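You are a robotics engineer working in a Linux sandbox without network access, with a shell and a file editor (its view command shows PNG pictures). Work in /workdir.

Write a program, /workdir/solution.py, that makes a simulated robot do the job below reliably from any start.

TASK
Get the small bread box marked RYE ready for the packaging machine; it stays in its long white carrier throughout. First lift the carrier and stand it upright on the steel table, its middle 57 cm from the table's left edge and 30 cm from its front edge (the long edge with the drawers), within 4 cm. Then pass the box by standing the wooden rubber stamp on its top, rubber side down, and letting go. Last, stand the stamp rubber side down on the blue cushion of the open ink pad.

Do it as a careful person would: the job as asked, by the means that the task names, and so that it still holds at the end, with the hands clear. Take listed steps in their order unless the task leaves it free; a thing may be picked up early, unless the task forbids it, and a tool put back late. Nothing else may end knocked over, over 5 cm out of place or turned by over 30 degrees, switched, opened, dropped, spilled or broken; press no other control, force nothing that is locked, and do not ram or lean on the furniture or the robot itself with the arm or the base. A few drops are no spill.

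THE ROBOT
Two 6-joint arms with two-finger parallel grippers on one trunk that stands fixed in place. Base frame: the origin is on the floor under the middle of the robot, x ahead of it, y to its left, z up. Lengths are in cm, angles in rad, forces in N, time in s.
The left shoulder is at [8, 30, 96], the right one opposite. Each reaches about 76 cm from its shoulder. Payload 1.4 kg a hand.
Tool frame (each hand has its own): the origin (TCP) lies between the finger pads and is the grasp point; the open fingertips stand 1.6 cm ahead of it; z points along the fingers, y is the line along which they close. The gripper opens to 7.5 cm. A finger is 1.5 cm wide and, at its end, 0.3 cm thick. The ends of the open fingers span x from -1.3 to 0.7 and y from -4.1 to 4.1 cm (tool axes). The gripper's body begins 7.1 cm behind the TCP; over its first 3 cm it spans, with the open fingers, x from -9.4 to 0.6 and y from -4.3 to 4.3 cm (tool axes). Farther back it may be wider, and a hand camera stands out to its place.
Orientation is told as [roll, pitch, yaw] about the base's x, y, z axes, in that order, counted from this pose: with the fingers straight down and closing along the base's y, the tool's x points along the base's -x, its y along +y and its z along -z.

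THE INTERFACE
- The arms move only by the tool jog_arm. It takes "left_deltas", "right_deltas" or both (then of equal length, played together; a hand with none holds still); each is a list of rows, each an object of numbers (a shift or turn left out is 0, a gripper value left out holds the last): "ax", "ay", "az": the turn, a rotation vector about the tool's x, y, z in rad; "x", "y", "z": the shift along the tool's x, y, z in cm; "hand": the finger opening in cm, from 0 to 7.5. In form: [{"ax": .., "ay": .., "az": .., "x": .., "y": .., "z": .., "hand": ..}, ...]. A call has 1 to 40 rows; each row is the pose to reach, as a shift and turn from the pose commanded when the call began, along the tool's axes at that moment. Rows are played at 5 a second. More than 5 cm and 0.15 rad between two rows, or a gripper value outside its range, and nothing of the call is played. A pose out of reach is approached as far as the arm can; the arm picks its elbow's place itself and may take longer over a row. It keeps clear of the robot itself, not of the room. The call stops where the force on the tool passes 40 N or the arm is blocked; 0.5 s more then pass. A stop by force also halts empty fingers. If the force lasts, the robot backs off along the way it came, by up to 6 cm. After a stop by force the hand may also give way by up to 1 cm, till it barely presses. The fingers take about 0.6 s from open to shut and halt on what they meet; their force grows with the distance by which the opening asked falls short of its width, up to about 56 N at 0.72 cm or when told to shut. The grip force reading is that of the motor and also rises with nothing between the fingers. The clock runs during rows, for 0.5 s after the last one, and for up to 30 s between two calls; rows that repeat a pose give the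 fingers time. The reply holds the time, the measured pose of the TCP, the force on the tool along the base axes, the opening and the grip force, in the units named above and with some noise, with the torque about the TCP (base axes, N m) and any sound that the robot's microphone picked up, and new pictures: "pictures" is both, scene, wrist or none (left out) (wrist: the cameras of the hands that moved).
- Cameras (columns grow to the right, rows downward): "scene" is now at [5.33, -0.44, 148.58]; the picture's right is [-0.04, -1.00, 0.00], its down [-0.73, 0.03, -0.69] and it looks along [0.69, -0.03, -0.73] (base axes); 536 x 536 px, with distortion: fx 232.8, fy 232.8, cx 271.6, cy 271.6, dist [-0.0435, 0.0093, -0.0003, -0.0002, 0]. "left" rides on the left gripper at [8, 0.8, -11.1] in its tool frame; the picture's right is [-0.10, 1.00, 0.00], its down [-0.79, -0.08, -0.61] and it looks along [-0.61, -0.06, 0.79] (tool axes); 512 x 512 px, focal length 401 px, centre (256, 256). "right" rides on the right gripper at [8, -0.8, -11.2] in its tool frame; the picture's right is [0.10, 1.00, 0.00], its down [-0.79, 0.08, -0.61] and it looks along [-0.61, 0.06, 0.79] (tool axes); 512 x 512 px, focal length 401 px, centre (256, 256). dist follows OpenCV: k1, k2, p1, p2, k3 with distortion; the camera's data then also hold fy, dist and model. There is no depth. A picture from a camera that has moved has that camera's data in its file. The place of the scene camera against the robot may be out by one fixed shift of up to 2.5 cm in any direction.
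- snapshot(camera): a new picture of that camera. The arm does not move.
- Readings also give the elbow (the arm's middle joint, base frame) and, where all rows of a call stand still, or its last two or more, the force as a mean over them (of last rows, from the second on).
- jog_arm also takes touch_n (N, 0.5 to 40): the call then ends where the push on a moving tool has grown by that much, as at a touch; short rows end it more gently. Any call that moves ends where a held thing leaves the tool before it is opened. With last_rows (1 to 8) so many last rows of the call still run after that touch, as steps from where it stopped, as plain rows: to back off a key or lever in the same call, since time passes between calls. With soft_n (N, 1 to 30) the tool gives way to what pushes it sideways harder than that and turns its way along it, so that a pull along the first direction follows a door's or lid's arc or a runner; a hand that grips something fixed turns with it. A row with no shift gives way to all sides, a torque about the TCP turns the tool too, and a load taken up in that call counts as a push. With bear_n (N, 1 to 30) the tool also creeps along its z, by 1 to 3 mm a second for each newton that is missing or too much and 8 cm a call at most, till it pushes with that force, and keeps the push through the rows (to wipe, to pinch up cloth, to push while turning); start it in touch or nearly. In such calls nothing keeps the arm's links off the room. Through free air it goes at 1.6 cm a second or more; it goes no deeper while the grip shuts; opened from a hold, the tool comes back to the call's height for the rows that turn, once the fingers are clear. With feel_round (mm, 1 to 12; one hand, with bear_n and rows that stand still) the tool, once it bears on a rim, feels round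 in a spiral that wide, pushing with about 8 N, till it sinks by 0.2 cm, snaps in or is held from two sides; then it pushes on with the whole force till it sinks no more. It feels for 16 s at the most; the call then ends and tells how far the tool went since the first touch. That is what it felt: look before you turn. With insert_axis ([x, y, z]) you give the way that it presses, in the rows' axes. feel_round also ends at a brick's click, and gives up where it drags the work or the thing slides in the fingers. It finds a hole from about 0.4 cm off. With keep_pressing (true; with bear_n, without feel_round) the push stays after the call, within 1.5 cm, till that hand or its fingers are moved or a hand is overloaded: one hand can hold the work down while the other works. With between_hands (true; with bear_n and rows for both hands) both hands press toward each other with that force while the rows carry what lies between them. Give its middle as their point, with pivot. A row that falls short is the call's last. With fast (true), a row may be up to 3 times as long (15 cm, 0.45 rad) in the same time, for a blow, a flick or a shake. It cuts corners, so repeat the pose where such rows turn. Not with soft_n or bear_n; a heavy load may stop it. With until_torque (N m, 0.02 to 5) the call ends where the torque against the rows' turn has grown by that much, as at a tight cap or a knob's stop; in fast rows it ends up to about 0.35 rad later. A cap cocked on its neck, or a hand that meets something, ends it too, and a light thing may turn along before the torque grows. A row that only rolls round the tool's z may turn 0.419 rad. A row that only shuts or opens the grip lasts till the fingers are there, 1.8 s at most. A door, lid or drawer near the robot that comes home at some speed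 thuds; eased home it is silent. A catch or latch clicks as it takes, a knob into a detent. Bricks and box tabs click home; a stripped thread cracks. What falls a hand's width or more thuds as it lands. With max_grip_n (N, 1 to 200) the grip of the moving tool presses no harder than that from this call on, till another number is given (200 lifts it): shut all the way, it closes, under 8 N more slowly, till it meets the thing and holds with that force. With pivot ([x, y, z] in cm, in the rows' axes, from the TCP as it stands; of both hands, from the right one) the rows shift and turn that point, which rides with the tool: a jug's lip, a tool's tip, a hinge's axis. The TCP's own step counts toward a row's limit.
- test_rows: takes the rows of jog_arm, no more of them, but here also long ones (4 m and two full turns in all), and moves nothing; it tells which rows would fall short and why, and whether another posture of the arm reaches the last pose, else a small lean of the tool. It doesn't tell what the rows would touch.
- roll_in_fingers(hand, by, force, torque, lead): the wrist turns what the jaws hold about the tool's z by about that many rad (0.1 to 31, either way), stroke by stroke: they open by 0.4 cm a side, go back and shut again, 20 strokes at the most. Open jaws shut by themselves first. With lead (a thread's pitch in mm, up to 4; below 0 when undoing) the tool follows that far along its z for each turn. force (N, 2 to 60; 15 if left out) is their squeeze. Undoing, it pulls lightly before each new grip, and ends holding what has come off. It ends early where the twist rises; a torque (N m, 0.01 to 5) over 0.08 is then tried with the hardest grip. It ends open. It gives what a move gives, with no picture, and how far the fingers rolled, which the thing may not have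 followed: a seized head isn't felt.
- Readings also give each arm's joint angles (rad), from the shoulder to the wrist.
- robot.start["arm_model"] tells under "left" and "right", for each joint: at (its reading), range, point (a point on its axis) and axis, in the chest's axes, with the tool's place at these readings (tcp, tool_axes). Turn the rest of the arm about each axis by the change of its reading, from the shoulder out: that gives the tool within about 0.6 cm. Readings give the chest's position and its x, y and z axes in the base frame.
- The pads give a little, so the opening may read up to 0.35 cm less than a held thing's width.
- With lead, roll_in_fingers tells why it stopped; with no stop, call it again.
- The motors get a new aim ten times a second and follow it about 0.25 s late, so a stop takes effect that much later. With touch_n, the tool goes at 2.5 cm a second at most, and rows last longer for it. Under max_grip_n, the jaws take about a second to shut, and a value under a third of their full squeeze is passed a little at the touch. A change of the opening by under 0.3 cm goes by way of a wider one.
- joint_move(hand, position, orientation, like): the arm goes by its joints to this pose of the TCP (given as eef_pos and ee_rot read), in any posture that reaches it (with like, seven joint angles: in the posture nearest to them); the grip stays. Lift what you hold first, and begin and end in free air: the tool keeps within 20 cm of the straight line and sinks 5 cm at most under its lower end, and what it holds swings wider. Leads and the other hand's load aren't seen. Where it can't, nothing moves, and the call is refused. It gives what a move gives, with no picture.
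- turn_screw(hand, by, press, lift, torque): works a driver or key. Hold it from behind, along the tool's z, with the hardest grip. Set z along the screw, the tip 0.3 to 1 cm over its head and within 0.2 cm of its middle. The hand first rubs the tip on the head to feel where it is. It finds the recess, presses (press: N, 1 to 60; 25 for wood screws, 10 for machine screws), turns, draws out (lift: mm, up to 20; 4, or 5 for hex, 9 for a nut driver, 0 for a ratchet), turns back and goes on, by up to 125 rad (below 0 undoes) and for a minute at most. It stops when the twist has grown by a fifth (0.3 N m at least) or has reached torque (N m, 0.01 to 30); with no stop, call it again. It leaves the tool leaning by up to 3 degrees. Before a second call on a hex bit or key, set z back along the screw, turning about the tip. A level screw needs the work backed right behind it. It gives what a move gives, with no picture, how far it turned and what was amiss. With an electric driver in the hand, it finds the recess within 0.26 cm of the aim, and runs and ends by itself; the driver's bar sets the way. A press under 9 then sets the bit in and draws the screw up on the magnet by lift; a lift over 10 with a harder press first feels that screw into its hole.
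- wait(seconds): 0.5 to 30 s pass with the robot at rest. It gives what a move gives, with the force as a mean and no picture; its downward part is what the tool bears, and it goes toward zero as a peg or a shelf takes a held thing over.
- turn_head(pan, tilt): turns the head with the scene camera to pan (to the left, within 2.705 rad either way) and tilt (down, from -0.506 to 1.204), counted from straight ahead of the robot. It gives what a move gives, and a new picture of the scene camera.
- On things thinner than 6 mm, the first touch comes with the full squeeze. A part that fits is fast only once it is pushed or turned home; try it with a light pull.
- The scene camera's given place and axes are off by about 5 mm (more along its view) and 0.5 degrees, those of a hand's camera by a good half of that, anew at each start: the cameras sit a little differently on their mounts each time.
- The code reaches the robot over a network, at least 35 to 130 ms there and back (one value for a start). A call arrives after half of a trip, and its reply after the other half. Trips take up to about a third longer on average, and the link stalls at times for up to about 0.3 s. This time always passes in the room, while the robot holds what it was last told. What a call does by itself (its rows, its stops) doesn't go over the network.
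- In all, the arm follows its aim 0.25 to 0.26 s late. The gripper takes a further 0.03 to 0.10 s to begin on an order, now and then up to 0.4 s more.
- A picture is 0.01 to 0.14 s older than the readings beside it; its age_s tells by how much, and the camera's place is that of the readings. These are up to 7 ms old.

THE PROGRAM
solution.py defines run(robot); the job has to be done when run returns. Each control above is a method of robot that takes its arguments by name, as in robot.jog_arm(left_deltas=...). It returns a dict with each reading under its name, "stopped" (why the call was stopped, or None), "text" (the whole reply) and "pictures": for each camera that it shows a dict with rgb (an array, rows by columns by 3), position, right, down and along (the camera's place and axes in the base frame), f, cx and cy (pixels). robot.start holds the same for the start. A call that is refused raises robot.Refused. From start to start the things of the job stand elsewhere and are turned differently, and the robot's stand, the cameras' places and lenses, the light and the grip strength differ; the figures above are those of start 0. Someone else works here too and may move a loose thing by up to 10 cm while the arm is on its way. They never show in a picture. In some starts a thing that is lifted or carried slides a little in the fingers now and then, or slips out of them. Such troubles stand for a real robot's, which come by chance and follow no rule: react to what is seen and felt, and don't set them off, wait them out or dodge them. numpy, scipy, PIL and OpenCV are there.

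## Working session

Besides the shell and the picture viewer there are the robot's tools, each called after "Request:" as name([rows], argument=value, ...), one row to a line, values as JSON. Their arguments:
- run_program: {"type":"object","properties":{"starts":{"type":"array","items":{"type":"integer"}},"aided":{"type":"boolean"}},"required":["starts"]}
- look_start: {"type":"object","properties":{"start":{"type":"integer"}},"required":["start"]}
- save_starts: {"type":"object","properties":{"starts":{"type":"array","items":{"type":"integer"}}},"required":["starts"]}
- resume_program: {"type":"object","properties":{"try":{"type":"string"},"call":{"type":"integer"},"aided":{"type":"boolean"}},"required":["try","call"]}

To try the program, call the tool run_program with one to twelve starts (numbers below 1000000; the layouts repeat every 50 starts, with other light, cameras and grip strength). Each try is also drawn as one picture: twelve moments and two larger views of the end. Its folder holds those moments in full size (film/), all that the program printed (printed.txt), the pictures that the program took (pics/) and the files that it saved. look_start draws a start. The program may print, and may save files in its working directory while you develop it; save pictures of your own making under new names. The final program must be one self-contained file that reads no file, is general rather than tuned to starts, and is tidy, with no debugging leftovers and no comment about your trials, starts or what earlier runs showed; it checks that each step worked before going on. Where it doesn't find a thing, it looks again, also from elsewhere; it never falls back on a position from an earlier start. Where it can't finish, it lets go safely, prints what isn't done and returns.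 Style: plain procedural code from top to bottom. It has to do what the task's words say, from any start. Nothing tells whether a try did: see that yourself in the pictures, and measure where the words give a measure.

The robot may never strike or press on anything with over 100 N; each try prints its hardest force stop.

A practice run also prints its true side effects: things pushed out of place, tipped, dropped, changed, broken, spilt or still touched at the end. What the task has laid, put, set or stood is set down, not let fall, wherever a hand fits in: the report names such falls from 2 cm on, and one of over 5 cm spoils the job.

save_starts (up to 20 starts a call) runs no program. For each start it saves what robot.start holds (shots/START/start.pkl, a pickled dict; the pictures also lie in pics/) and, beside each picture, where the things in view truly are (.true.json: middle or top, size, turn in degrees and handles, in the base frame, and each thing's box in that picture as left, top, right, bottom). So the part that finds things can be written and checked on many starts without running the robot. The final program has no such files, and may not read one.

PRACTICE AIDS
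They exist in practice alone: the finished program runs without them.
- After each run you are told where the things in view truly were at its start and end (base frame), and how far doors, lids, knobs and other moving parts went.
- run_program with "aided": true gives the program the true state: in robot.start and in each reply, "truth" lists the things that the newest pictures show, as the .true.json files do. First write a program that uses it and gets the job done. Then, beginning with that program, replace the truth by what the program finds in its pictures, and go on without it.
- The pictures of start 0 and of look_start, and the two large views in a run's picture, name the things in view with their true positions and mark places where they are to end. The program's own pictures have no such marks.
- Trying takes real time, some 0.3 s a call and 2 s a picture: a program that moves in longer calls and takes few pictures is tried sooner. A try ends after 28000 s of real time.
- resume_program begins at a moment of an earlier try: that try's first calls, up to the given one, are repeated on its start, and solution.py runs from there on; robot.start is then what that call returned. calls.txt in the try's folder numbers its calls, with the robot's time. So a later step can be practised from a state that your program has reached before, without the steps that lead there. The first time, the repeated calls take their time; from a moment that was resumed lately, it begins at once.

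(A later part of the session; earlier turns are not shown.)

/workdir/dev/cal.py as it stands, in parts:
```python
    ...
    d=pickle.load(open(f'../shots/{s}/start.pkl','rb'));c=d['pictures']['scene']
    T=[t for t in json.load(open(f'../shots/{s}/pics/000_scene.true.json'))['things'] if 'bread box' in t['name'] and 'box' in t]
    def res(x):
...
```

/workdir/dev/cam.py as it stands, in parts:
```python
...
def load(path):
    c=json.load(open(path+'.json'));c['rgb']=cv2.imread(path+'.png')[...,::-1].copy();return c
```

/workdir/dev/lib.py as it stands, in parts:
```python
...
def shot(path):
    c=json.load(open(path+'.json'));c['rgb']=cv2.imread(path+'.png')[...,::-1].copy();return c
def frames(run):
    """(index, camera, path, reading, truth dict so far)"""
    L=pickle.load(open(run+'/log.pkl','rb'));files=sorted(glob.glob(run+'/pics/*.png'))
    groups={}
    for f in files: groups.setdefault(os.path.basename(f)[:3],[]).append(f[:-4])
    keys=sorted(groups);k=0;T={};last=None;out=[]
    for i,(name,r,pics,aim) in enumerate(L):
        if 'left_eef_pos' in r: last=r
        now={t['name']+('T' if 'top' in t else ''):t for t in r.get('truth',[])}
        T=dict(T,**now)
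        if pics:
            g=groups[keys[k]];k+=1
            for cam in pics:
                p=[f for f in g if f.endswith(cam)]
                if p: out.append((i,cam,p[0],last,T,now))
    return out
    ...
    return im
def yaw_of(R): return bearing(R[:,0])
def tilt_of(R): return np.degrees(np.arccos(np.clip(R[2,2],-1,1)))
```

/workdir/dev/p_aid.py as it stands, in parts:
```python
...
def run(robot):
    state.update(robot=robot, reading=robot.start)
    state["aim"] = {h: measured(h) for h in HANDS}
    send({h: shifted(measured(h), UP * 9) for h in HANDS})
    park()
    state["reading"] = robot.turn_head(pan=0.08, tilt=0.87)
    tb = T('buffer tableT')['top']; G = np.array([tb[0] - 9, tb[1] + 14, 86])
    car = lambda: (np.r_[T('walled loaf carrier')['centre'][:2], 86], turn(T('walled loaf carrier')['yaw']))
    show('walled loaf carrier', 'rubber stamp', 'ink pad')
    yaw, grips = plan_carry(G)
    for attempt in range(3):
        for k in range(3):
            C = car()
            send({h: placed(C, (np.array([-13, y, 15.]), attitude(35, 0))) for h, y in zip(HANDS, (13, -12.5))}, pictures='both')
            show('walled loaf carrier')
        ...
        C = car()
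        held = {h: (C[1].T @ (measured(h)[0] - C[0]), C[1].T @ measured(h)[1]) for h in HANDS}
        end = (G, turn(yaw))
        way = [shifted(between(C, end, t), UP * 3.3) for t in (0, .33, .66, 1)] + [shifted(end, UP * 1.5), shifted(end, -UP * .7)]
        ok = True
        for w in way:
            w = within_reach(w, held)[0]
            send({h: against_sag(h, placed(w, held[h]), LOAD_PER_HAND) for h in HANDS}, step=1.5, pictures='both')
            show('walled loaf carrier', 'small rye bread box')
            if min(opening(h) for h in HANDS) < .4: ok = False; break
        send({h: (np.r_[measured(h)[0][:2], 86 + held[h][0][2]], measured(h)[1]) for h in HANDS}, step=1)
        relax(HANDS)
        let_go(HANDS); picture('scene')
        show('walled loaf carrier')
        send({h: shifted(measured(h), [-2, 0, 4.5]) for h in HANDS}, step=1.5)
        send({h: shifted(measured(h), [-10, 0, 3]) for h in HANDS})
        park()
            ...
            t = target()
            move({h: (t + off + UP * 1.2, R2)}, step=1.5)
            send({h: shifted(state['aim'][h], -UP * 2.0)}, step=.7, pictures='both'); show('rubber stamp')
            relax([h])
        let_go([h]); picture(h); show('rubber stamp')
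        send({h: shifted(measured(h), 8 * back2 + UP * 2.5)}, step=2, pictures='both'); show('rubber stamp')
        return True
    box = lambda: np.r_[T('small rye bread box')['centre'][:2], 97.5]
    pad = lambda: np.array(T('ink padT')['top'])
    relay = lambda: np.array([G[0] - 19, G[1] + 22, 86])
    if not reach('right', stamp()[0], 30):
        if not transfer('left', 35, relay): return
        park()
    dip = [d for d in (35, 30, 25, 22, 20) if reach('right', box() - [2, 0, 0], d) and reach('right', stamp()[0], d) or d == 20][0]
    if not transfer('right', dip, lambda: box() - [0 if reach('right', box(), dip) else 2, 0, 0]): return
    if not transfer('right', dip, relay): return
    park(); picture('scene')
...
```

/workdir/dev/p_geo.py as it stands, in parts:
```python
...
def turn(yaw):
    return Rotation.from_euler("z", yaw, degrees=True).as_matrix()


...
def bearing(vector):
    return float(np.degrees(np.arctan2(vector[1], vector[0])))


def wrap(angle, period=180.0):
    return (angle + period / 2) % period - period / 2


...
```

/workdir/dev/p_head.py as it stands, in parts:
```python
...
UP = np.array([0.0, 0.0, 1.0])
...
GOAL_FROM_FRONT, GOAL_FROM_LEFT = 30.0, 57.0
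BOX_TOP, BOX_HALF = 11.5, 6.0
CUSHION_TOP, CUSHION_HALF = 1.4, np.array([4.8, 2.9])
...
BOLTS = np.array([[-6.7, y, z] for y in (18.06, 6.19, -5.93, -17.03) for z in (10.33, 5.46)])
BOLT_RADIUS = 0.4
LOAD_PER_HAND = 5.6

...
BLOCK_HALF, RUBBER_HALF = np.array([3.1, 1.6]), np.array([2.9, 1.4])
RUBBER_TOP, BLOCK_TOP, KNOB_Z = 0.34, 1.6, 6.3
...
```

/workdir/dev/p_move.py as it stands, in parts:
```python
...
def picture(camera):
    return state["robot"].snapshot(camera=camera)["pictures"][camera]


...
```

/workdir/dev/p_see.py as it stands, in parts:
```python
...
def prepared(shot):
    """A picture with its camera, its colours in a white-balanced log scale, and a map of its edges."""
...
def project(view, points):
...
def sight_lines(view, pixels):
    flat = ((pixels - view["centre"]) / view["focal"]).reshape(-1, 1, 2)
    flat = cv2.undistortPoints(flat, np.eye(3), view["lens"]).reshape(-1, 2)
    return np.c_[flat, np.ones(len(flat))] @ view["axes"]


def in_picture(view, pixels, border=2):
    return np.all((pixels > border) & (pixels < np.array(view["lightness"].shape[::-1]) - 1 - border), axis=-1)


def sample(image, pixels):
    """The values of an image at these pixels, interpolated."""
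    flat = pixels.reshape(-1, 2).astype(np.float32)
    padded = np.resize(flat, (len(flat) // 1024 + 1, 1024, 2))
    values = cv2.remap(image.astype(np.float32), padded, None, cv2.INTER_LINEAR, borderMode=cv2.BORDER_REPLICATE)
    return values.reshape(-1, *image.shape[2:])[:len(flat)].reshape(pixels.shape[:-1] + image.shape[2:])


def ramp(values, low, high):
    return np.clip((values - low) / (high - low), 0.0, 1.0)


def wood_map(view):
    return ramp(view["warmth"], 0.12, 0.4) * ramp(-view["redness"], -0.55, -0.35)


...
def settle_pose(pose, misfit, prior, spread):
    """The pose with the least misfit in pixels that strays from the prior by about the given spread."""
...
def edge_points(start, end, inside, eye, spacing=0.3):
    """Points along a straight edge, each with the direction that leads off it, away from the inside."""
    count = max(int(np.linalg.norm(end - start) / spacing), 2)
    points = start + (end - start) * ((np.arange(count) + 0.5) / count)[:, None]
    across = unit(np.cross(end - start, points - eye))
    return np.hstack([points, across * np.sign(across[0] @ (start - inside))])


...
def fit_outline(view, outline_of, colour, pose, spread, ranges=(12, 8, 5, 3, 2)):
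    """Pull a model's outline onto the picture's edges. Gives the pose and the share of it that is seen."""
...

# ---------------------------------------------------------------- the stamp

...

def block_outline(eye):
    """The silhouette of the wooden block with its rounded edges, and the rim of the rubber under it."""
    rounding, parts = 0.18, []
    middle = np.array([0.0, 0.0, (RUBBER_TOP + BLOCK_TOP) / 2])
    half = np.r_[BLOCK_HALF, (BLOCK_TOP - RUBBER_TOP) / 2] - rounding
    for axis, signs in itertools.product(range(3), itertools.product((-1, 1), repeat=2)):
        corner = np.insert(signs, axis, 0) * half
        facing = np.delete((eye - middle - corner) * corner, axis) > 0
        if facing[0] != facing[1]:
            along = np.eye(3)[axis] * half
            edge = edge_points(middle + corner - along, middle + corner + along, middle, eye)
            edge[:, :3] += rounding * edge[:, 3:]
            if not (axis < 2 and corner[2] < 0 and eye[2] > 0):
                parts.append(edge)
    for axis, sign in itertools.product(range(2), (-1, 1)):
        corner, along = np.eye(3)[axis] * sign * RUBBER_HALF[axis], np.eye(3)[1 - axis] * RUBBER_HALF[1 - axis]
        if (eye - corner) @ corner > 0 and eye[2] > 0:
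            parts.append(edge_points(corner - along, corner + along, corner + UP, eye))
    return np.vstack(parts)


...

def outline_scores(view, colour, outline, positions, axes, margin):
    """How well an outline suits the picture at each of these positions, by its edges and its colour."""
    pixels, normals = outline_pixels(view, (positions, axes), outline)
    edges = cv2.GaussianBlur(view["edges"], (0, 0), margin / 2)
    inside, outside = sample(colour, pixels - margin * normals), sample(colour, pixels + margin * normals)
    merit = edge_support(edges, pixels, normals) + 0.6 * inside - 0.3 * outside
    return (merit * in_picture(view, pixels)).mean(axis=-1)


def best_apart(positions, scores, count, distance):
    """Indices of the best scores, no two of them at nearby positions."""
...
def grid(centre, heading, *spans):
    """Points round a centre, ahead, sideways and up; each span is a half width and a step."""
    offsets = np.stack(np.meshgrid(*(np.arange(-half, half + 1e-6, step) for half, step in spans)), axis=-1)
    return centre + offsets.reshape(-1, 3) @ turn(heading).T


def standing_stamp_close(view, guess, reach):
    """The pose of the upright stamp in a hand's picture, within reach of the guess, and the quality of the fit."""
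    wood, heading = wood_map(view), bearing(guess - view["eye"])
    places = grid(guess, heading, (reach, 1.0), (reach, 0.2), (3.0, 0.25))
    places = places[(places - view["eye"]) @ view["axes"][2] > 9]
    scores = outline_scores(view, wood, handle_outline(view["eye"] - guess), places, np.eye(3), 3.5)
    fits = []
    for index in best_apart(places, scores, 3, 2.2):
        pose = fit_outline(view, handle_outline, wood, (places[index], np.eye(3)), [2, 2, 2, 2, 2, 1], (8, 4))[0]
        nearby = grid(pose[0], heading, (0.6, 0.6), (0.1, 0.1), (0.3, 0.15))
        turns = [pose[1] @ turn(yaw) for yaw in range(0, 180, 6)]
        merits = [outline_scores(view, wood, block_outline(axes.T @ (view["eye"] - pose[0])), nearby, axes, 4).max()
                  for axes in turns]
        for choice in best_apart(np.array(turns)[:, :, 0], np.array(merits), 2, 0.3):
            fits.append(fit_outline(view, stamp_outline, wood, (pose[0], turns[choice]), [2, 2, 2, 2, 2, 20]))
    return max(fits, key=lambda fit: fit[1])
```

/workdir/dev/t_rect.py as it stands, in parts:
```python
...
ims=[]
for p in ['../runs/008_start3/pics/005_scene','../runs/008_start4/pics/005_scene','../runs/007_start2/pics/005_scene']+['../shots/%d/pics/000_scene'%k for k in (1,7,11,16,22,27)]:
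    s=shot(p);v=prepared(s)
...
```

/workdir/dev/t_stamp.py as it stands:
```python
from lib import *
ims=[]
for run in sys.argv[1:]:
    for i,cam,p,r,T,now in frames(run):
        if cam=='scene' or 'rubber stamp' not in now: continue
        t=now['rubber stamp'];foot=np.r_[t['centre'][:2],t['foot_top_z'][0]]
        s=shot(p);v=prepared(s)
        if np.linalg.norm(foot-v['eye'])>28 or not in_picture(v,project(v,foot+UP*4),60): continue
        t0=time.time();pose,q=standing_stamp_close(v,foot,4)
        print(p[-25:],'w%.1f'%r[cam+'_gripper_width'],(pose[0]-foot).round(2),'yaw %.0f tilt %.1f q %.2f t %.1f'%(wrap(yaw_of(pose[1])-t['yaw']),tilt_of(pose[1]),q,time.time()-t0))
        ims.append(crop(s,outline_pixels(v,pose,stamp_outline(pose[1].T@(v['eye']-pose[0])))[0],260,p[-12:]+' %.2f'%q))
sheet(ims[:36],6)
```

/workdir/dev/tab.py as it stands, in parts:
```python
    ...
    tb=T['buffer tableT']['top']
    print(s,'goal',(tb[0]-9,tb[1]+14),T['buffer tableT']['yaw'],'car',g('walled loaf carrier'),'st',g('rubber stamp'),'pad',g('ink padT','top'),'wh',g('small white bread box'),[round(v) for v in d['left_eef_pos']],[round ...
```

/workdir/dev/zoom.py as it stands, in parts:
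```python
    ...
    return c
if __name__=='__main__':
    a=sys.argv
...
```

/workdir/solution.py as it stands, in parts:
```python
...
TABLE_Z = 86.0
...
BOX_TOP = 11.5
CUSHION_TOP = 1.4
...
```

View /workdir/dev/m.png

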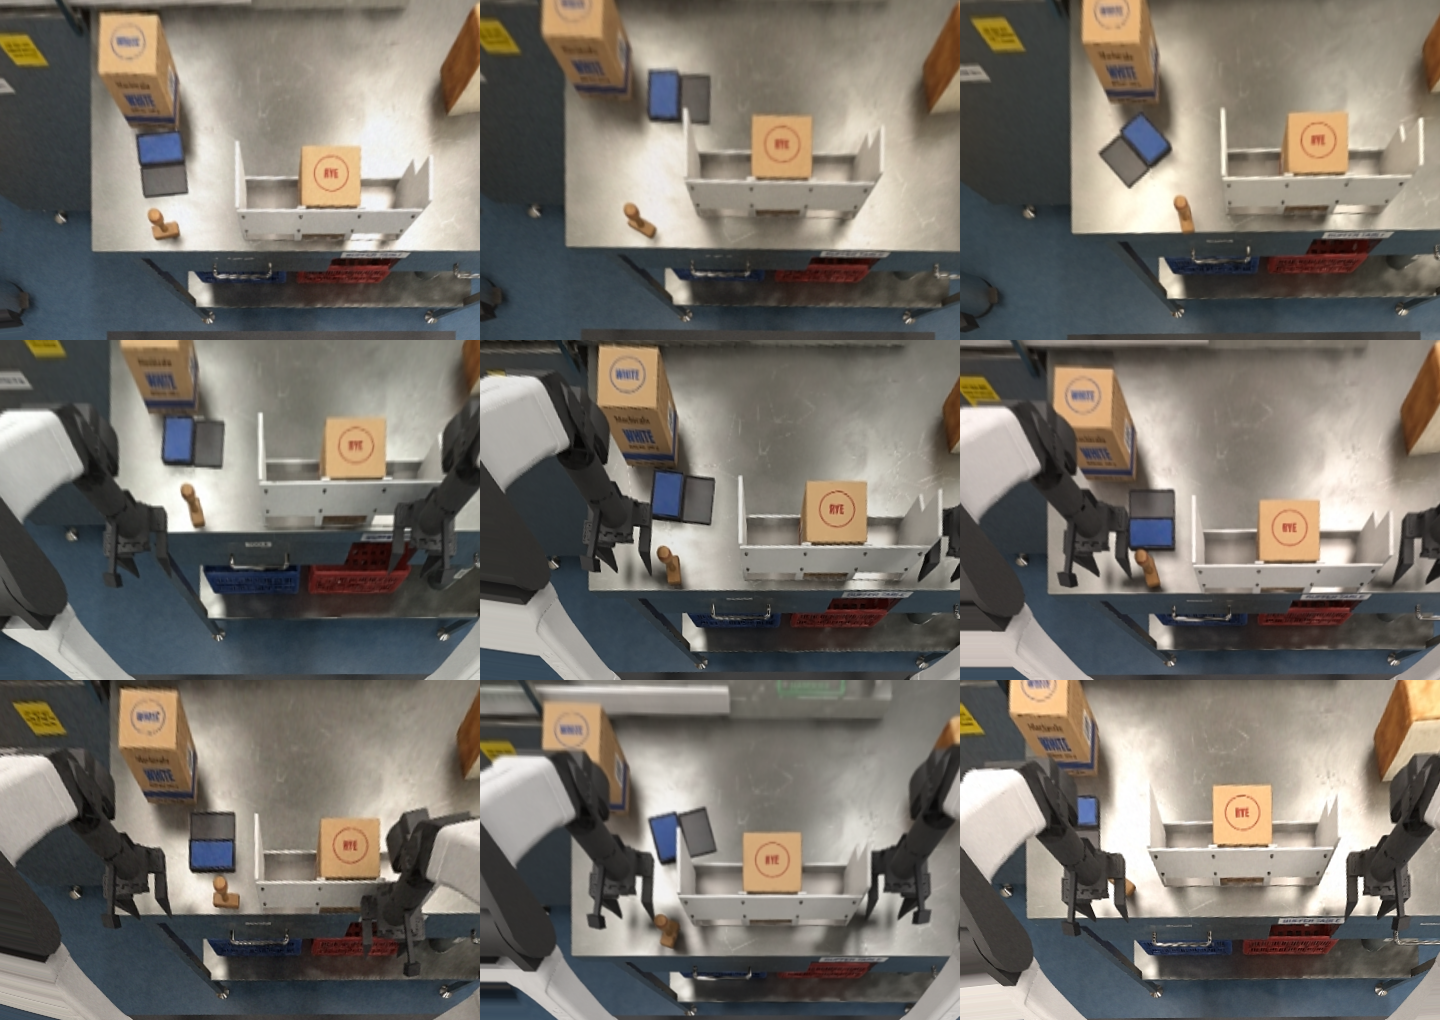

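```bash
cd /workdir/dev; python3 - <<'E'
s=open('p_see.py').read()
i=s.index("# ---------------------------------------------------------------- the stamp")
a,b=s[:i],s[i:]
j=b.index("def outline_scores"); k=b.index("def standing_stamp_close")
open('p_see.py','w').write(a+b[j:k].rstrip()+"\n")
stamp=b[:j]+b[k:]
open('p_find.py','w').write('''

# ---------------------------------------------------------------- the table, the boxes and the ink pad

def rectangle_outline(half):
    corners = np.array([[-1, -1, 0], [1, -1, 0], [1, 1, 0], [-1, 1, 0]]) * np.r_[half, 0]
    return lambda eye: np.vstack([edge_points(start, end, np.zeros(3), eye, 0.4)
                                  for start, end in zip(corners, np.roll(corners, 1, axis=0))])


def search_level(view, colour, outline_of, places, yaws, count):
    """The best fits of a level outline at any of these places and yaws, in the head's picture."""
    if not len(places):
        return []
    eye = view["eye"] - places.mean(axis=0)
    scores = np.array([outline_scores(view, colour, outline_of(turn(-yaw) @ eye), places, turn(yaw), 2)
                       for yaw in yaws])
    return [fit_outline(view, outline_of, colour, (places[index], turn(yaws[scores[:, index].argmax()])),
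                        [3, 3, 0.01, 0.01, 0.01, 10], (3, 2, 2))
            for index in best_apart(places, scores.max(axis=0), count, 4.0)]


def table_corner(view):
    """The pose of the table's front left corner, or None."""
    steel = ramp(view["lightness"] + 2 * view["warmth"] - np.median(view["lightness"]), -1.0, 0.5)

    def edges(eye):
        return np.vstack([edge_points(np.zeros(3), np.array(end), np.array([9.0, -9.0, 0.0]), eye, 1.0)
                          for end in ([45.0, 0.0, 0.0], [0.0, -75.0, 0.0])])

    places = grid(np.array([42.0, 45.0, TABLE_Z]), 0, (24, 0.8), (28, 0.8), (0, 1))
    pose, quality = search_level(view, steel, edges, places, np.arange(-9, 9.1, 1.5), 1)[0]
    return pose if quality > 0.5 else None


def table_places(table, height, step):
    """Points at a height over the part of the table that the arms can work on."""
    return grid(table[0] + table[1] @ [27, -44, height], yaw_of(table), (28, step), (47, step), (0, 1))


def box_lids(view, table):
    """The lids of the bread boxes, told apart by the red or blue ring that is printed on them."""
    kraft = wood_map(view)
    places = table_places(table, BOX_TOP, 0.6)
    places = places[sample(cv2.blur(kraft, (17, 13)), project(view, places)) > 0.6]
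    circle = np.array([turn(yaw)[:, 0] for yaw in range(0, 360, 10)])
    lids = {}
    for pose, quality in search_level(view, kraft, rectangle_outline([BOX_HALF] * 2), places, np.arange(-45, 45, 5), 6):
        radii = np.arange(2.9, 4.7, 0.1)
        rings = sample(view["tones"], project(view, pose[0] + radii[:, None, None] * circle))
        tints = np.median(rings - rings[-1], axis=1)
        darker, warmer, redder = tints[tints[:, 0].argmin()] * [-1, 1, 1]
        if DEBUG: print('   lid', pose[0].round(1), round(quality, 2), round(radii[tints[:, 0].argmin()], 1), np.round([darker, warmer, redder], 2))
        name = "rye" if warmer > 0 else "white"
        if quality > 0.35 and darker > 0.04 and redder > 0.03 and quality > lids.get(name, (None, 0))[1]:
            lids[name] = (pose[0], turn(wrap(yaw_of(pose), 90))), quality
    return {name: pose for name, (pose, _) in lids.items()}


def blue_map(view):
    return ramp(-view["warmth"], 0.2, 0.55)


def cushion_from_afar(view, table):
    """The pose of the blue cushion's top in the head's picture, or None."""
    blue = blue_map(view)
    places = table_places(table, CUSHION_TOP, 0.5)
    places = places[sample(cv2.blur(blue, (7, 7)), project(view, places)) > 0.7]
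    fits = []
    for pose, quality in search_level(view, blue, rectangle_outline(CUSHION_HALF), places, np.arange(0, 180, 7.5), 5):
        inside = grid(pose[0], yaw_of(pose), (4, 1), (2, 1), (0, 1))
        fits.append((pose, quality * sample(blue, project(view, inside)).mean()))
    if DEBUG: print('   cushion', [round(f[1], 2) for f in fits])
    pose, quality = max(fits, key=lambda fit: fit[1], default=(None, 0))
    return pose if quality > 0.4 else None


'''+stamp)
s=open('p_geo.py').read()
s=s.replace('''def wrap(''','''def yaw_of(pose):
    return bearing(pose[1][:, 0])


def wrap(''')
open('p_geo.py','w').write(s)
s=open('lib.py').read()
s=s.replace("def yaw_of(R): return bearing(R[:,0])\n","DEBUG=int(os.environ.get('DEBUG',0))\n")
open('lib.py','w').write(s)
E
sed -i 's/yaw_of(pose\[1\])/yaw_of(pose)/' t_stamp.py
cat > t_head.py <<'E'
from lib import *
def cases(args):
    for a in args:
        if os.path.exists(a+'/log.pkl'):
            for i,cam,p,r,T,now in frames(a):
                if cam=='scene' and r['left_eef_pos'][1]>44 and r['right_eef_pos'][1]<-44: yield p,T
        else:
            p=a+'/pics/000_scene';t=json.load(open(p+'.true.json'));t=t if isinstance(t,list) else t['things']
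            yield p,{x['name']+('T' if 'top' in x else ''):x for x in t}
def err(pose,t,key,per):
    if pose is None: return '   NONE   ' if t else '   (none)  '
    if not t: return '  (no truth)'
    return '%4.1f %4.1f %3.0f'%(*(pose[0][:2]-t[key][:2]),wrap(yaw_of(pose)-t['yaw'],per))
if __name__=='__main__':
  for p,T in cases(sys.argv[1:]):
    t0=time.time();v=prepared(shot(p));tb=table_corner(v);tt=T['buffer tableT'];tr=dict(top=np.array(tt['top'])+[-39,71,0],yaw=0)
    use=tb or (tr['top'],np.eye(3));l=box_lids(v,use);c=cushion_from_afar(v,use)
    print(p[8:].replace('/pics/',' ')[:-6].ljust(16),'| tab',err(tb,tr,'top',360),'| rye',err(l.get('rye'),T.get('small rye bread box'),'centre',90),'| wh',err(l.get('white'),T.get('small white bread box'),'centre',90),'| cu',err(c,T.get('ink padT'),'top',180),'| %.1fs'%(time.time()-t0))
E
DEBUG=1 python3 t_head.py ../runs/008_start3 | head -20;  python3 t_head.py ../runs/008_start4 ../runs/007_start2 ../shots/{0..29}
```

```text
   lid [ 46.3 -10.   97.5] 0.81 2.9 [0.04 0.06 0.06]
   lid [ 77.  -45.4  97.5] 0.68 4.6 [-0.  0.  0.]
   lid [69.5 31.6 97.5] 0.53 4.6 [-0.  0.  0.]
   lid [64.7 28.9 97.5] 0.45 2.9 [ 0.14 -0.01  0.02]
   lid [61.5 26.1 97.5] 0.55 3.7 [0.03 0.02 0.01]
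   lid [73.4 28.6 97.5] 0.52 3.9 [ 0.   -0.01  0.  ]
   cushion [np.float32(0.78), np.float32(0.35), np.float32(0.34), np.float32(0.16), np.float32(0.19)]
008_start3 005   | tab  1.1  0.3   0 | rye    NONE    | wh    NONE    | cu  1.4  0.1   1 | 2.2s
   lid [ 68.4 -10.2  97.5] 0.79 3.0 [0.06 0.08 0.05]
   lid [69.5 31.7 97.5] 0.53 4.4 [ 0.  0. -0.]
   lid [ 76.9 -45.4  97.5] 0.68 4.6 [-0.  0.  0.]
   lid [64.6 28.9 97.5] 0.45 2.9 [ 0.15 -0.02  0.02]
   lid [ 72.5 -10.3  97.5] 0.57 4.1 [0.   0.02 0.  ]
   lid [74.7 28.6 97.5] 0.39 4.6 [-0.  0.  0.]
   cushion [np.float32(0.78), np.float32(0.37), np.float32(0.33), np.float32(0.17), np.float32(0.16)]
008_start3 027   | tab  1.1  0.3   0 | rye  1.9  0.0  -1 | wh    NONE    | cu  1.5  0.2   1 | 2.1s
   lid [ 68.4 -10.2  97.5] 0.79 3.1 [0.06 0.08 0.05]
   lid [69.6 31.7 97.5] 0.53 4.6 [-0.  0.  0.]
   lid [ 76.9 -45.4  97.5] 0.67 4.6 [-0.  0.  0.]
   lid [64.9 28.2 97.5] 0.42 2.9 [ 0.09 -0.    0.02]
008_start4 005   | tab  2.2  2.1  -0 | rye  2.2 -0.1  -0 | wh    (none)   | cu  3.5  0.8   1 | 2.1s
008_start4 023   | tab  2.2  2.1  -0 | rye  2.5 -0.3  -1 | wh    NONE    | cu  3.6  0.9   2 | 2.1s
008_start4 041   | tab  2.2  2.1  -0 | rye  2.5 -0.6  -1 | wh    NONE    | cu  3.5  0.8   1 | 2.1s
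008_start4 058   | tab  2.2  2.1  -0 | rye  2.5 -0.8  -1 | wh -7.0 -2.1  12 | cu  3.5  0.8   1 | 2.2s
008_start4 100   | tab  2.1  2.1  -0 | rye  2.5 -0.8  -1 | wh -7.0 -2.1  12 | cu  3.5  0.8   1 | 2.1s
008_start4 119   | tab  2.2  2.1  -0 | rye  2.5 -0.8  -2 | wh -6.8 -2.1  11 | cu    NONE    | 2.0s
007_start2 005   | tab  0.4  0.2   1 | rye  1.5 -0.5   1 | wh  1.2  0.4  -0 | cu  1.1  0.2   3 | 2.1s
007_start2 023   | tab  0.5  0.2   1 | rye  1.8 -0.4   0 | wh  1.2  0.4  -0 | cu  1.1  0.2   2 | 2.1s
007_start2 042   | tab  0.5  0.2   1 | rye  2.2 -0.1  -2 | wh  1.2  0.4  -0 | cu  1.1  0.2   3 | 2.1s
007_start2 064   | tab  0.5  0.2   1 | rye  2.6 -0.2  -2 | wh  1.2  0.4  -0 | cu  1.1  0.2   2 | 2.1s
/0 000           | tab  1.8 -0.1   0 | rye  2.0  0.2  -0 | wh -9.0 -1.8  15 | cu  2.0 -0.1   3 | 2.0s
/1 000           | tab  0.2 -0.4   1 | rye  1.5 -0.1   0 | wh   (no truth) | cu  1.3  0.5   3 | 2.0s
/2 000           | tab  0.2 -1.1   1 | rye  1.5 -0.4   0 | wh  1.1  0.5   0 | cu  1.1  0.4   3 | 2.1s
/3 000           | tab  1.3 -23.6   0 | rye    NONE    | wh    NONE    | cu  2.1 -2.9   4 | 1.8s
/4 000           | tab  2.1  2.1  -0 | rye  2.3 -0.1  -1 | wh    (none)   | cu  3.5  0.9   2 | 2.0s
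/5 000           | tab  0.6  0.6   0 | rye  1.4 -0.3  -0 | wh -9.2 -1.5   8 | cu  1.6  0.3   2 | 2.1s
/6 000           | tab -0.2 -17.9   1 | rye  0.3  0.8   1 | wh    (none)   | cu    (none)   | 1.8s
/7 000           | tab  1.2  1.3   0 | rye  2.0 -0.6   0 | wh  2.5  0.7   0 | cu  2.0  0.6   2 | 2.1s
/8 000           | tab  1.4  0.8  -0 | rye  1.5  0.0  -1 | wh    NONE    | cu    NONE    | 1.9s
/9 000           | tab  0.3  0.6   0 | rye  1.0  0.2  -0 | wh    NONE    | cu  0.8  0.6   1 | 2.0s
/10 000          | tab  0.9  0.9   0 | rye  1.7 -0.4   0 | wh    NONE    | cu  1.6 -2.0 -84 | 1.8s
/11 000          | tab  0.4  1.3   0 | rye  1.1  0.1  -0 | wh    NONE    | cu  0.9  0.9   1 | 2.0s
/12 000          | tab  0.5 -0.7   0 | rye  0.7 -0.8  -0 | wh    NONE    | cu  1.5 -0.6   1 | 2.1s
/13 000          | tab  0.9  0.8   0 | rye  0.8  0.8   2 | wh    NONE    | cu  1.0  1.0   0 | 2.1s
/14 000          | tab  1.3 -1.5  -0 | rye  1.5 -0.9  -1 | wh  2.3 -0.2  -2 | cu  1.8 -0.3   2 | 2.1s
/15 000          | tab -0.3 -13.8   0 | rye  0.2 -0.2  -0 | wh    (none)   | cu    NONE    | 1.8s
/16 000          | tab  0.1 -0.3   1 | rye  0.5  0.5   1 | wh  0.2  0.6  -1 | cu  0.4  1.0   1 | 2.1s
/17 000          | tab  0.9  2.8   0 | rye  2.2  0.2  -0 | wh -7.7 -0.7  12 | cu  1.8  2.0   2 | 2.1s
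/18 000          | tab  0.8  1.9   0 | rye  1.2  1.4   0 | wh   (no truth) | cu  1.3  1.8   4 | 2.2s
/19 000          | tab  1.1  0.7   0 | rye  1.3  0.3   0 | wh  1.5  0.4  -0 | cu  1.5  0.5   0 | 2.1s
/20 000          | tab  0.1  2.4   1 | rye  1.2  0.5   0 | wh    NONE    | cu    (none)   | 2.0s
/21 000          | tab -0.0  1.2  -0 | rye -0.0 -0.1  -1 | wh    NONE    | cu  0.3  0.2  -0 | 2.0s
/22 000          | tab -0.1  0.4   0 | rye -0.0  0.2   0 | wh    NONE    | cu  0.3  1.0  -1 | 1.9s
/23 000          | tab  0.9  1.6   1 | rye  2.3  0.2   0 | wh  2.7  2.3   3 | cu  1.7  1.5   2 | 2.2s
/24 000          | tab  0.5 -18.2  -0 | rye  0.8  0.5  -1 | wh    (none)   | cu  1.1  1.2  -2 | 2.0s
/25 000          | tab  0.2 -0.3  -0 | rye    NONE    | wh    NONE    | cu  0.1 -0.8  -1 | 2.2s
/26 000          | tab  0.1 -2.0   0 | rye  0.9 -0.4   1 | wh  0.8  0.3   0 | cu  0.7  0.1   0 | 2.2s
/27 000          | tab -0.7  1.4   1 | rye  0.0  0.9   0 | wh    NONE    | cu   (no truth) | 2.1s
/28 000          | tab -0.2 -9.9  -0 | rye -0.3  0.1  -1 | wh    NONE    | cu -0.3  0.1   0 | 2.0s
/29 000          | tab  0.1  0.0   0 | rye  0.5 -0.7  -0 | wh    (none)   | cu  0.5 -0.1   1 | 2.0s
```

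```bash
cd /workdir/dev; python3 - <<'E'
s=open('p_find.py').read()
i=s.index("def box_lids"); j=s.index("def blue_map")
s=s[:i]+'''def box_silhouette(middle, half, eye, rounding=0.0, spacing=0.3):
    half, parts = half - rounding, []
    for axis, signs in itertools.product(range(3), itertools.product((-1, 1), repeat=2)):
        corner, along = np.insert(signs, axis, 0) * half, np.eye(3)[axis] * half
        facing = np.delete((eye - middle - corner) * corner, axis) > 0
        if facing[0] != facing[1]:
            parts.append(edge_points(middle + corner - along, middle + corner + along, middle, eye, spacing))
    outline = np.vstack(parts)
    outline[:, :3] += rounding * outline[:, 3:]
    return outline


def loose_boxes(view, table):
    """The poses of the other bread box and the loaf, which the hands must keep off."""
    kraft, half = wood_map(view), np.array([BOX_HALF, BOX_HALF, BOX_TOP / 2 - 0.25])
    places = table_places(table, 0.0, 0.7)
    places = places[sample(cv2.blur(kraft, (21, 27)), project(view, places + UP * half[2])) > 0.6]
    fits = search_level(view, kraft, lambda eye: box_silhouette(UP * half[2], half, eye, spacing=0.8),
                        places, np.arange(-45, 45, 7.5), 5, apart=11.0)
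    if DEBUG: print('   boxes', [(f[0][0][:2].round().tolist(), round(f[1], 2)) for f in fits])
    return [pose for pose, quality in fits if quality > 0.5]


'''+s[j:]
s=s.replace("def search_level(view, colour, outline_of, places, yaws, count):","def search_level(view, colour, outline_of, places, yaws, count, apart=4.0):").replace("count, 4.0)]","count, apart)]")
i=s.index("def block_outline"); j=s.index("    for axis, sign in itertools.product(range(2), (-1, 1)):")
s=s[:i]+'''def block_outline(eye):
    """The silhouette of the wooden block with its rounded edges, and the rim of the rubber under it."""
    half = np.r_[BLOCK_HALF, (BLOCK_TOP - RUBBER_TOP) / 2]
    wood = box_silhouette(UP * (RUBBER_TOP + half[2]), half, eye, rounding=0.18)
    parts = [wood[(wood[:, 2] > RUBBER_TOP + 0.15) | (eye[2] < 0)]]
'''+s[j:]
i=s.index("# ---------------------------------------------------------------- the stamp")
s=s[:i]+'''# ---------------------------------------------------------------- the carrier

def dark_spots(view, radius):
    """A map of how much darker than a plain ring round it each spot of about this radius is."""
    soft = cv2.GaussianBlur(view["lightness"], (0, 0), radius / 2.5)
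    around = np.array([np.roll(soft, np.rint(1.8 * radius * turn(yaw)[:2, 0]).astype(int), axis=(0, 1))
                       for yaw in range(0, 360, 30)])
    return around.min(axis=0) - soft - 0.3 * np.ptp(around, axis=0)


def bolt_pixels(view, pose):
    return project(view, pose[0][..., None, :] + BOLTS @ pose[1].T)


def carrier_from_afar(view, table, height_spread=0.01):
    """The poses of the carrier and of the lid of the box in it, from the head's picture, or None."""
    kraft = wood_map(view)
    places = table_places(table, BOX_TOP, 0.6)
    places = places[sample(cv2.blur(kraft, (17, 13)), project(view, places)) > 0.6]
    lids = search_level(view, kraft, rectangle_outline([BOX_HALF] * 2), places, np.arange(-45, 45, 5), 4, apart=9.0)
    dots = np.clip(cv2.blur(view["lightness"], (7, 1)) - view["lightness"], -0.05, 0.15)
    dots = np.minimum(dots, cv2.medianBlur(view["lightness"], 5) - view["lightness"])
    best, found = 0.02, None
    for lid, quality in lids:
        lid = lid[0], turn(wrap(yaw_of(lid), 90))
        ring = lid[0] + RING_RADIUS * np.array([turn(yaw)[:, 0] for yaw in range(0, 360, 15)])
        tint = sample(view["tones"], project(view, np.array([ring, lid[0] + 1.5 * (ring - lid[0])]))).mean(axis=1)
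        if DEBUG: print('   lid', lid[0].round(1), round(quality, 2), (tint[0] - tint[1]).round(2))
        if quality < 0.4 or (tint[0] - tint[1])[1:].min() < 0.0:
            continue
        depths = np.arange(-1.5, 1.6, 0.5)[:, None, None] * height_spread
        sight = (lid[0] - view["eye"]) / (lid[0] - view["eye"])[2]
        places = grid(lid[0] - lid[1] @ LID_IN_CARRIER, yaw_of(lid), (1.6, 0.2), (4.0, 0.2), (0, 1))
        places = (places + np.unique(depths.round(1), axis=0) * sight).reshape(-1, 3)
        for axes in (lid[1] @ turn(yaw) for yaw in np.arange(-4, 4.1, 0.8)):
            scores = sample(dots, bolt_pixels(view, (places, axes))).mean(axis=1)
            if scores.max() > best:
                best, found = scores.max(), ((places[scores.argmax()], axes), lid)
    if DEBUG: print('   bolts', best)
    if found is None:
        return None
    pose, lid = found
    window = bolt_pixels(view, pose)[:, None] + grid(np.zeros(3), 0, (1.5, 0.25), (1.5, 0.25), (0, 1))[:, :2]
    weights = np.maximum(sample(dots, window), 0) ** 2
    seen = weights.max(axis=1) > 0.02 ** 2
    centres = (window * weights[..., None]).sum(axis=1)[seen] / weights.sum(axis=1)[seen, None]
    pose = settle_pose(pose, lambda trial: 4 * (bolt_pixels(view, trial)[seen] - centres).ravel(),
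                       (np.r_[pose[0][:2], TABLE_Z], pose[1]), [3, 3, height_spread, 0.01, 0.01, 10])
    return pose, lid


def bolt_heads(view):
    """The centres of all that looks like a bolt's head in a hand's picture."""
    centres = []
    for radius in (5, 7.5, 11):
        spots = dark_spots(view, radius)
        peaks = (spots > 0.15) & (spots >= cv2.dilate(spots, np.ones((15, 15))))
        half = int(1.8 * radius)
        for pixel in np.argwhere(peaks)[:, ::-1]:
            if not in_picture(view, pixel, half) or any(np.linalg.norm(pixel - other) < half for other in centres):
                continue
            patch = view["lightness"][pixel[1] - half:pixel[1] + half + 1, pixel[0] - half:pixel[0] + half + 1]
            dark = patch < 0.6 * np.percentile(patch, 70) + 0.4 * patch.min()
            contours = cv2.findContours(dark.astype(np.uint8), cv2.RETR_EXTERNAL, cv2.CHAIN_APPROX_NONE)[0]
            hull = cv2.moments(cv2.convexHull(max(contours, key=len)))
            if hull["m00"] > 15:
                centres.append(pixel - half + np.array([hull["m10"], hull["m01"]]) / hull["m00"])
    return np.array(centres).reshape(-1, 2)


def carrier_close(view, guess):
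    """The carrier's pose from the bolts on its front, in a hand's picture. None unless three are seen."""
    heads = bolt_heads(view)
    if len(heads) < 3:
        return None
    sights = sight_lines(view, heads)
    sights /= np.hypot(sights[:, :1], sights[:, 1:2])
    best, found = 2.0, None
    for upper, lower in itertools.permutations(range(len(heads)), 2):
        drop = sights[upper] - sights[lower]
        if drop[2] < max(3 * np.hypot(*drop[:2]), 0.05):
            continue
        bolt = view["eye"] + sights[upper] * (BOLTS[0, 2] - BOLTS[1, 2]) / drop[2]
        places = bolt - BOLTS[::2] @ guess[1].T
        column = np.linalg.norm(places - guess[0], axis=1).argmin()
        if np.linalg.norm(places[column] - guess[0]) > 7:
            continue
        pose, matches = (places[column], guess[1]), {2 * column: upper, 2 * column + 1: lower}
        for gate in (30, 12, 3):
            pose = settle_pose(pose, lambda trial: 2 * (bolt_pixels(view, trial)[list(matches)]
                                                        - heads[list(matches.values())]).ravel(),
                               guess, [4, 4, 3, 3, 3, 4])
            gaps = np.linalg.norm(bolt_pixels(view, pose)[:, None] - heads, axis=-1)
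            matches = {bolt: gaps[bolt].argmin() for bolt in np.flatnonzero(gaps.min(axis=1) < gate)}
        merit = np.exp(-0.5 * (gaps.min(axis=1) / 1.5) ** 2).sum() - 0.05 * np.linalg.norm(pose[0] - guess[0])
        if len(matches) >= 3 and merit > best:
            best, found = merit, pose
    if DEBUG: print('   close', len(heads), best)
    return found


'''+s[i:]
open('p_find.py','w').write(s)
s=open('p_head.py').read()
s=s.replace("BOLT_RADIUS = 0.4\n","LID_IN_CARRIER = np.array([0.5, 0.1, 11.5])\n").replace("BOX_TOP, BOX_HALF = 11.5, 6.0","BOX_TOP, BOX_HALF, RING_RADIUS = 11.5, 6.0, 3.1")
open('p_head.py','w').write(s)
s=open('t_head.py').read()
i=s.index("if __name__")
s=s[:i]+'''def calibrated(s,tr=None):
    v=prepared(s);tb=table_corner(v) if tr is None else (tr['top'],np.eye(3))
    c=carrier_from_afar(v,tb,2.0) if tb else None
    dz=c[0][0][2]-86 if c else 0
    v['eye'][2]-=dz
    return v,dz
if __name__=='__main__':
  for p,T in cases(sys.argv[1:]):
    t0=time.time();tt=T['buffer tableT'];tr=dict(top=np.array(tt['top'])+[-39,71,0],yaw=0)
    v,dz=calibrated(shot(p),tr);tb=table_corner(v)
    use=(tr['top'],np.eye(3));l=carrier_from_afar(v,use) or (None,None);c=cushion_from_afar(v,use);b=loose_boxes(v,use)
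    w=T.get('small white bread box');wb=min(b,key=lambda p:np.linalg.norm(p[0]-w['centre']),default=None) if w else None
    print(p[8:].replace('/pics/',' ')[:-6].ljust(15),'dz %4.1f| tab'%dz,err(tb,tr,'top',360),'| car',err(l[0],T.get('walled loaf carrier'),'centre',360),'| rye',err(l[1],T.get('small rye bread box'),'centre',90),'| wh',len(b),err(wb,w,'centre',90),'| cu',err(c,T.get('ink padT'),'top',180))
'''
open('t_head.py','w').write(s)
E
DEBUG=1 python3 t_head.py ../shots/{3,25,7} | cut -c1-170;  time python3 t_head.py ../runs/008_start4 ../runs/007_start2 ../shots/{0..29}
```

```text
   lid [ 46.3 -10.   97.5] 0.8 [-0.03  0.04  0.04]
   lid [ 77.1 -45.7  97.5] 0.72 [ 0.03 -0.04 -0.01]
   lid [73.5 31.1 97.5] 0.87 [-0.04 -0.14  0.06]
   lid [61.6 25.9 97.5] 0.55 [ 0.07  0.14 -0.04]
   bolts 0.13854155
   lid [46.1 -9.9 97.5] 0.81 [-0.03  0.05  0.04]
   lid [ 76.6 -45.4  97.5] 0.71 [ 0.03 -0.04 -0.01]
   lid [69.8 31.3 97.5] 0.56 [ 0.1  -0.03 -0.  ]
   lid [61.2 25.8 97.5] 0.55 [ 0.07  0.13 -0.03]
   bolts 0.14654657
   cushion [np.float32(0.8), np.float32(0.34), np.float32(0.22), np.float32(0.34)]
   boxes [([75.0, 32.0], 0.78), ([47.0, -10.0], 0.63), ([77.0, -46.0], 0.67)]
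/3 000          dz  0.4| tab  1.1 -24.0   0 | car  1.0 -0.2   0 | rye  1.0  0.1  -1 | wh 3  2.8  0.6  -2 | cu  1.1 -0.1   1
   lid [ 43.8 -10.8  97.5] 0.81 [-0.04  0.04  0.04]
   lid [ 74.5 -45.8  97.5] 0.68 [ 0.07 -0.07 -0.01]
   lid [71.7 28.  97.5] 0.5 [ 0.06 -0.07  0.02]
   lid [63.4 26.6 97.5] 0.47 [-0.03 -0.02  0.02]
   bolts 0.14896682
   lid [ 43.7 -10.7  97.5] 0.81 [-0.04  0.04  0.04]
   lid [ 74.3 -45.7  97.5] 0.67 [ 0.06 -0.06 -0.01]
   lid [71.9 29.6 97.5] 0.59 [-0.05 -0.14  0.05]
   lid [63.2 26.5 97.5] 0.47 [-0.03 -0.02  0.02]
   bolts 0.14815459
   cushion [np.float32(0.8), np.float32(0.31), np.float32(0.3), np.float32(0.21), np.float32(0.05)]
   boxes [([72.0, 31.0], 0.67), ([45.0, -11.0], 0.68), ([75.0, -45.0], 0.39), ([38.0, 13.0], 0.22)]
/25 000         dz  0.1| tab  0.2 -0.4  -0 | car -0.5 -1.0  -1 | rye -0.5 -0.7  -2 | wh 2  1.0 -0.3  -4 | cu -0.1 -0.9  -1
   lid [ 47.  -15.6  97.5] 0.87 [-0.06  0.07  0.05]
   lid [74.7 25.1 97.5] 0.5 [ 0.03 -0.11  0.03]
   lid [64.8 24.4 97.5] 0.53 [-0.23 -0.32  0.08]
   lid [ 77.7 -51.1  97.5] 0.69 [ 0.05 -0.05 -0.01]
   bolts 0.14750946
   lid [ 45.6 -15.   97.5] 0.75 [-0.04  0.04  0.04]
   lid [ 75.8 -49.9  97.5] 0.66 [ 0.06 -0.05 -0.01]
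   lid [72.8 24.6 97.5] 0.5 [ 0.02 -0.12  0.03]
   lid [63.3 23.5 97.5] 0.5 [-0.2  -0.29  0.07]
   bolts 0.14961824
   cushion [np.float32(0.79), np.float32(0.28), np.float32(0.33)]
   boxes [([73.0, 26.0], 0.8), ([46.0, -15.0], 0.65), ([77.0, -51.0], 0.64), ([83.0, 30.0], 0.35), ([58.0, -20.0], 0.18)]
/7 000          dz  1.3| tab  0.6  0.2   0 | car  0.7 -0.4  -0 | rye  0.7  0.0  -1 | wh 3  1.2  0.2   2 | cu  0.7  0.0   0
008_start4 005  dz  1.4| tab  1.4  1.0  -0 | car  0.9  0.0  -1 | rye  1.0  0.1  -1 | wh 3    (none)   | cu  1.9  0.3   2
008_start4 023  dz  1.3| tab  1.4  1.1  -0 | car  0.9 -0.0  -1 | rye  1.2 -0.0  -1 | wh 3  3.8  1.2  -3 | cu  2.1  0.3   2
008_start4 041  dz  1.2| tab  1.5  1.1  -0 | car  1.0 -0.1  -1 | rye  1.3 -0.1  -1 | wh 2  3.9  1.3  -3 | cu  2.2  0.4   2
008_start4 058  dz  1.3| tab  1.4  1.1  -0 | car  0.9 -0.1  -1 | rye  1.2 -0.2  -1 | wh 2  3.8  1.2  -3 | cu  2.1  0.3   2
008_start4 100  dz  1.3| tab  1.4  1.1  -0 | car  0.9 -0.1  -1 | rye  1.2 -0.2  -1 | wh 2  3.8  1.2  -3 | cu  2.1  0.3   2
008_start4 119  dz  1.3| tab  1.4  1.1  -0 | car  0.9 -0.1  -1 | rye  1.2 -0.2  -1 | wh 2  3.8  1.2  -3 | cu    NONE   
007_start2 005  dz  1.1| tab -0.2 -0.5   1 | car  0.5 -0.4   0 | rye  0.5  0.1  -1 | wh 3  0.4 -0.0   2 | cu  0.1 -0.1   2
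007_start2 023  dz  1.1| tab -0.2 -0.5   1 | car  0.7 -0.3   1 | rye  0.7  0.2  -2 | wh 3  0.3 -0.0   2 | cu  0.1 -0.2   1
007_start2 042  dz  1.0| tab -0.2 -0.5   1 | car  0.8 -0.3   1 | rye  0.9  0.2  -2 | wh 3  0.7  0.1   1 | cu  0.1 -0.2   1
007_start2 064  dz  1.1| tab -0.2 -0.5   1 | car  0.9 -0.1   1 | rye  1.1  0.2  -2 | wh 1  1.0  0.1   1 | cu  0.1 -0.1   1
/0 000          dz -0.2| tab  2.1 -14.7   0 | car  2.3 -0.1   1 | rye  2.3  0.2  -0 | wh 2  2.6  0.4  -1 | cu  2.2  0.1   3
/1 000          dz  1.3| tab -0.7 -1.2   1 | car  0.2 -0.0   0 | rye  0.1  0.3  -1 | wh 3    (none)   | cu -0.1 -0.1   2
/2 000          dz  1.1| tab -0.5 -1.8   1 | car  0.6 -0.1   2 | rye  0.4  0.1   0 | wh 3  0.0  0.1   2 | cu  0.1 -0.0   3
/3 000          dz  0.4| tab  1.1 -24.0   0 | car  1.0 -0.2   0 | rye  1.0  0.1  -1 | wh 3  2.8  0.6  -2 | cu  1.1 -0.1   1
/4 000          dz  1.4| tab  1.4 -18.9  -1 | car  0.8  0.0  -1 | rye  1.0  0.1  -1 | wh 1    (none)   | cu  1.9  0.3   1
/5 000          dz  1.2| tab -0.1 -0.0   0 | car  0.3 -0.2   0 | rye  0.2  0.2  -0 | wh 2  1.0  0.4  -1 | cu  0.4  0.1   2
/6 000          dz  0.1| tab -0.3 -17.9   1 | car  0.2  0.9   1 | rye  0.2  0.9   1 | wh 3    (none)   | cu    (none)  
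/7 000          dz  1.3| tab  0.6  0.2   0 | car  0.7 -0.4  -0 | rye  0.7  0.0  -1 | wh 3  1.2  0.2   2 | cu  0.7  0.0   0
/8 000          dz  0.8| tab  1.0  0.5  -0 | car  0.8  0.0  -0 | rye  0.8  0.1  -1 | wh 3  4.6 -0.4  14 | cu    NONE   
/9 000          dz  0.9| tab  0.1 -21.3   0 | car -0.0  0.2   0 | rye -0.0  0.2  -0 | wh 2  0.2  0.1   2 | cu -0.1  0.2   1
/10 000         dz  1.3| tab  0.3 -0.2   0 | car  0.3 -0.3   0 | rye  0.4 -0.3   0 | wh 2  1.3 -0.1   4 | cu  0.1 -2.4 -83
/11 000         dz  1.2| tab -0.2  0.3   0 | car  0.0  0.2   0 | rye -0.0  0.4  -0 | wh 3  0.3  0.5   3 | cu  0.0  0.4   1
/12 000         dz  0.3| tab  0.4 -1.0   0 | car  0.5 -0.8   0 | rye  0.5 -0.8  -0 | wh 2  0.7 -0.7   0 | cu  1.2 -0.7   1
/13 000         dz -0.3| tab  1.1  1.0   0 | car  1.2  0.5   0 | rye  1.1  0.6   1 | wh 3  3.5  3.6  23 | cu  1.3  0.9  -0
/14 000         dz  1.1| tab  0.7  0.1  -0 | car  0.6 -0.8  -0 | rye  0.5 -0.5  -1 | wh 2  1.9 -0.5  -0 | cu  0.8 -0.6   2
/15 000         dz  1.0| tab -0.7 -14.4  -0 | car -0.7 -0.2  -0 | rye -0.7 -0.1  -1 | wh 3    (none)   | cu  0.2 -1.0 -16
/16 000         dz  0.1| tab  0.1 -0.3   1 | car  0.6  0.5   1 | rye  0.4  0.6   0 | wh 3  0.6  0.8   1 | cu  0.2  0.7   0
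/17 000         dz  2.1| tab -0.1 -17.4  -0 | car -0.2  0.4  -0 | rye -0.1  0.6  -0 | wh 3  1.6  1.5  -2 | cu  0.0  1.0   2
/18 000         dz -0.0| tab  0.9  1.9   0 | car  1.2  1.2  -0 | rye  1.3  1.5  -2 | wh 3    (none)   | cu  1.4  1.8   4
/19 000         dz  0.2| tab  0.9  0.6   0 | car  1.0  0.1  -1 | rye  1.1  0.4   0 | wh 3  2.9  0.8   0 | cu  1.2  0.6   0
/20 000         dz  1.9| tab -0.8  0.8   1 | car -0.4  0.6   0 | rye -0.4  0.6   0 | wh 3 -0.1  1.3   0 | cu    (none)  
/21 000         dz  1.1| tab -0.7 -20.2  -0 | car -0.9 -0.2  -0 | rye -1.1  0.1  -1 | wh 2 -27.1 -41.2   1 | cu -0.8 -0.1   0
/22 000         dz -0.1| tab -0.0  0.4   0 | car  0.0  0.2   0 | rye  0.0  0.2  -0 | wh 2  0.4 -1.3  23 | cu  0.4  1.0  -1
/23 000         dz  1.8| tab  0.1  0.3   1 | car  0.5  0.4   1 | rye  0.5  0.8  -1 | wh 3  0.8  1.2   1 | cu  0.4  0.7   3
/24 000         dz  1.2| tab -0.1 -18.7  -0 | car -0.3  0.5  -0 | rye -0.2  0.5  -0 | wh 2    (none)   | cu  0.1  0.8   2
/25 000         dz  0.1| tab  0.2 -0.4  -0 | car -0.5 -1.0  -1 | rye -0.5 -0.7  -2 | wh 2  1.0 -0.3  -4 | cu -0.1 -0.9  -1
/26 000         dz  0.9| tab -0.4 -2.7   0 | car  0.1 -0.3   0 | rye  0.0 -0.0   1 | wh 3  0.1 -0.0   0 | cu -0.1 -0.1   0
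/27 000         dz  0.4| tab -0.8  1.1   1 | car -0.4  0.8   0 | rye -0.4  0.9   1 | wh 3 -0.3  1.6   1 | cu    (none)  
/28 000         dz  0.1| tab -0.3 -10.0  -0 | car -0.4 -0.1  -0 | rye -0.4  0.1  -1 | wh 3 -0.2  0.1   1 | cu -0.4 -0.0   0
/29 000         dz  0.8| tab -0.3 -0.7   0 | car -0.0 -0.6   1 | rye -0.1 -0.6   0 | wh 3    (none)   | cu -0.2 -0.5   1
real	1m49.908s
user	1m46.926s
sys	0m6.684s
```

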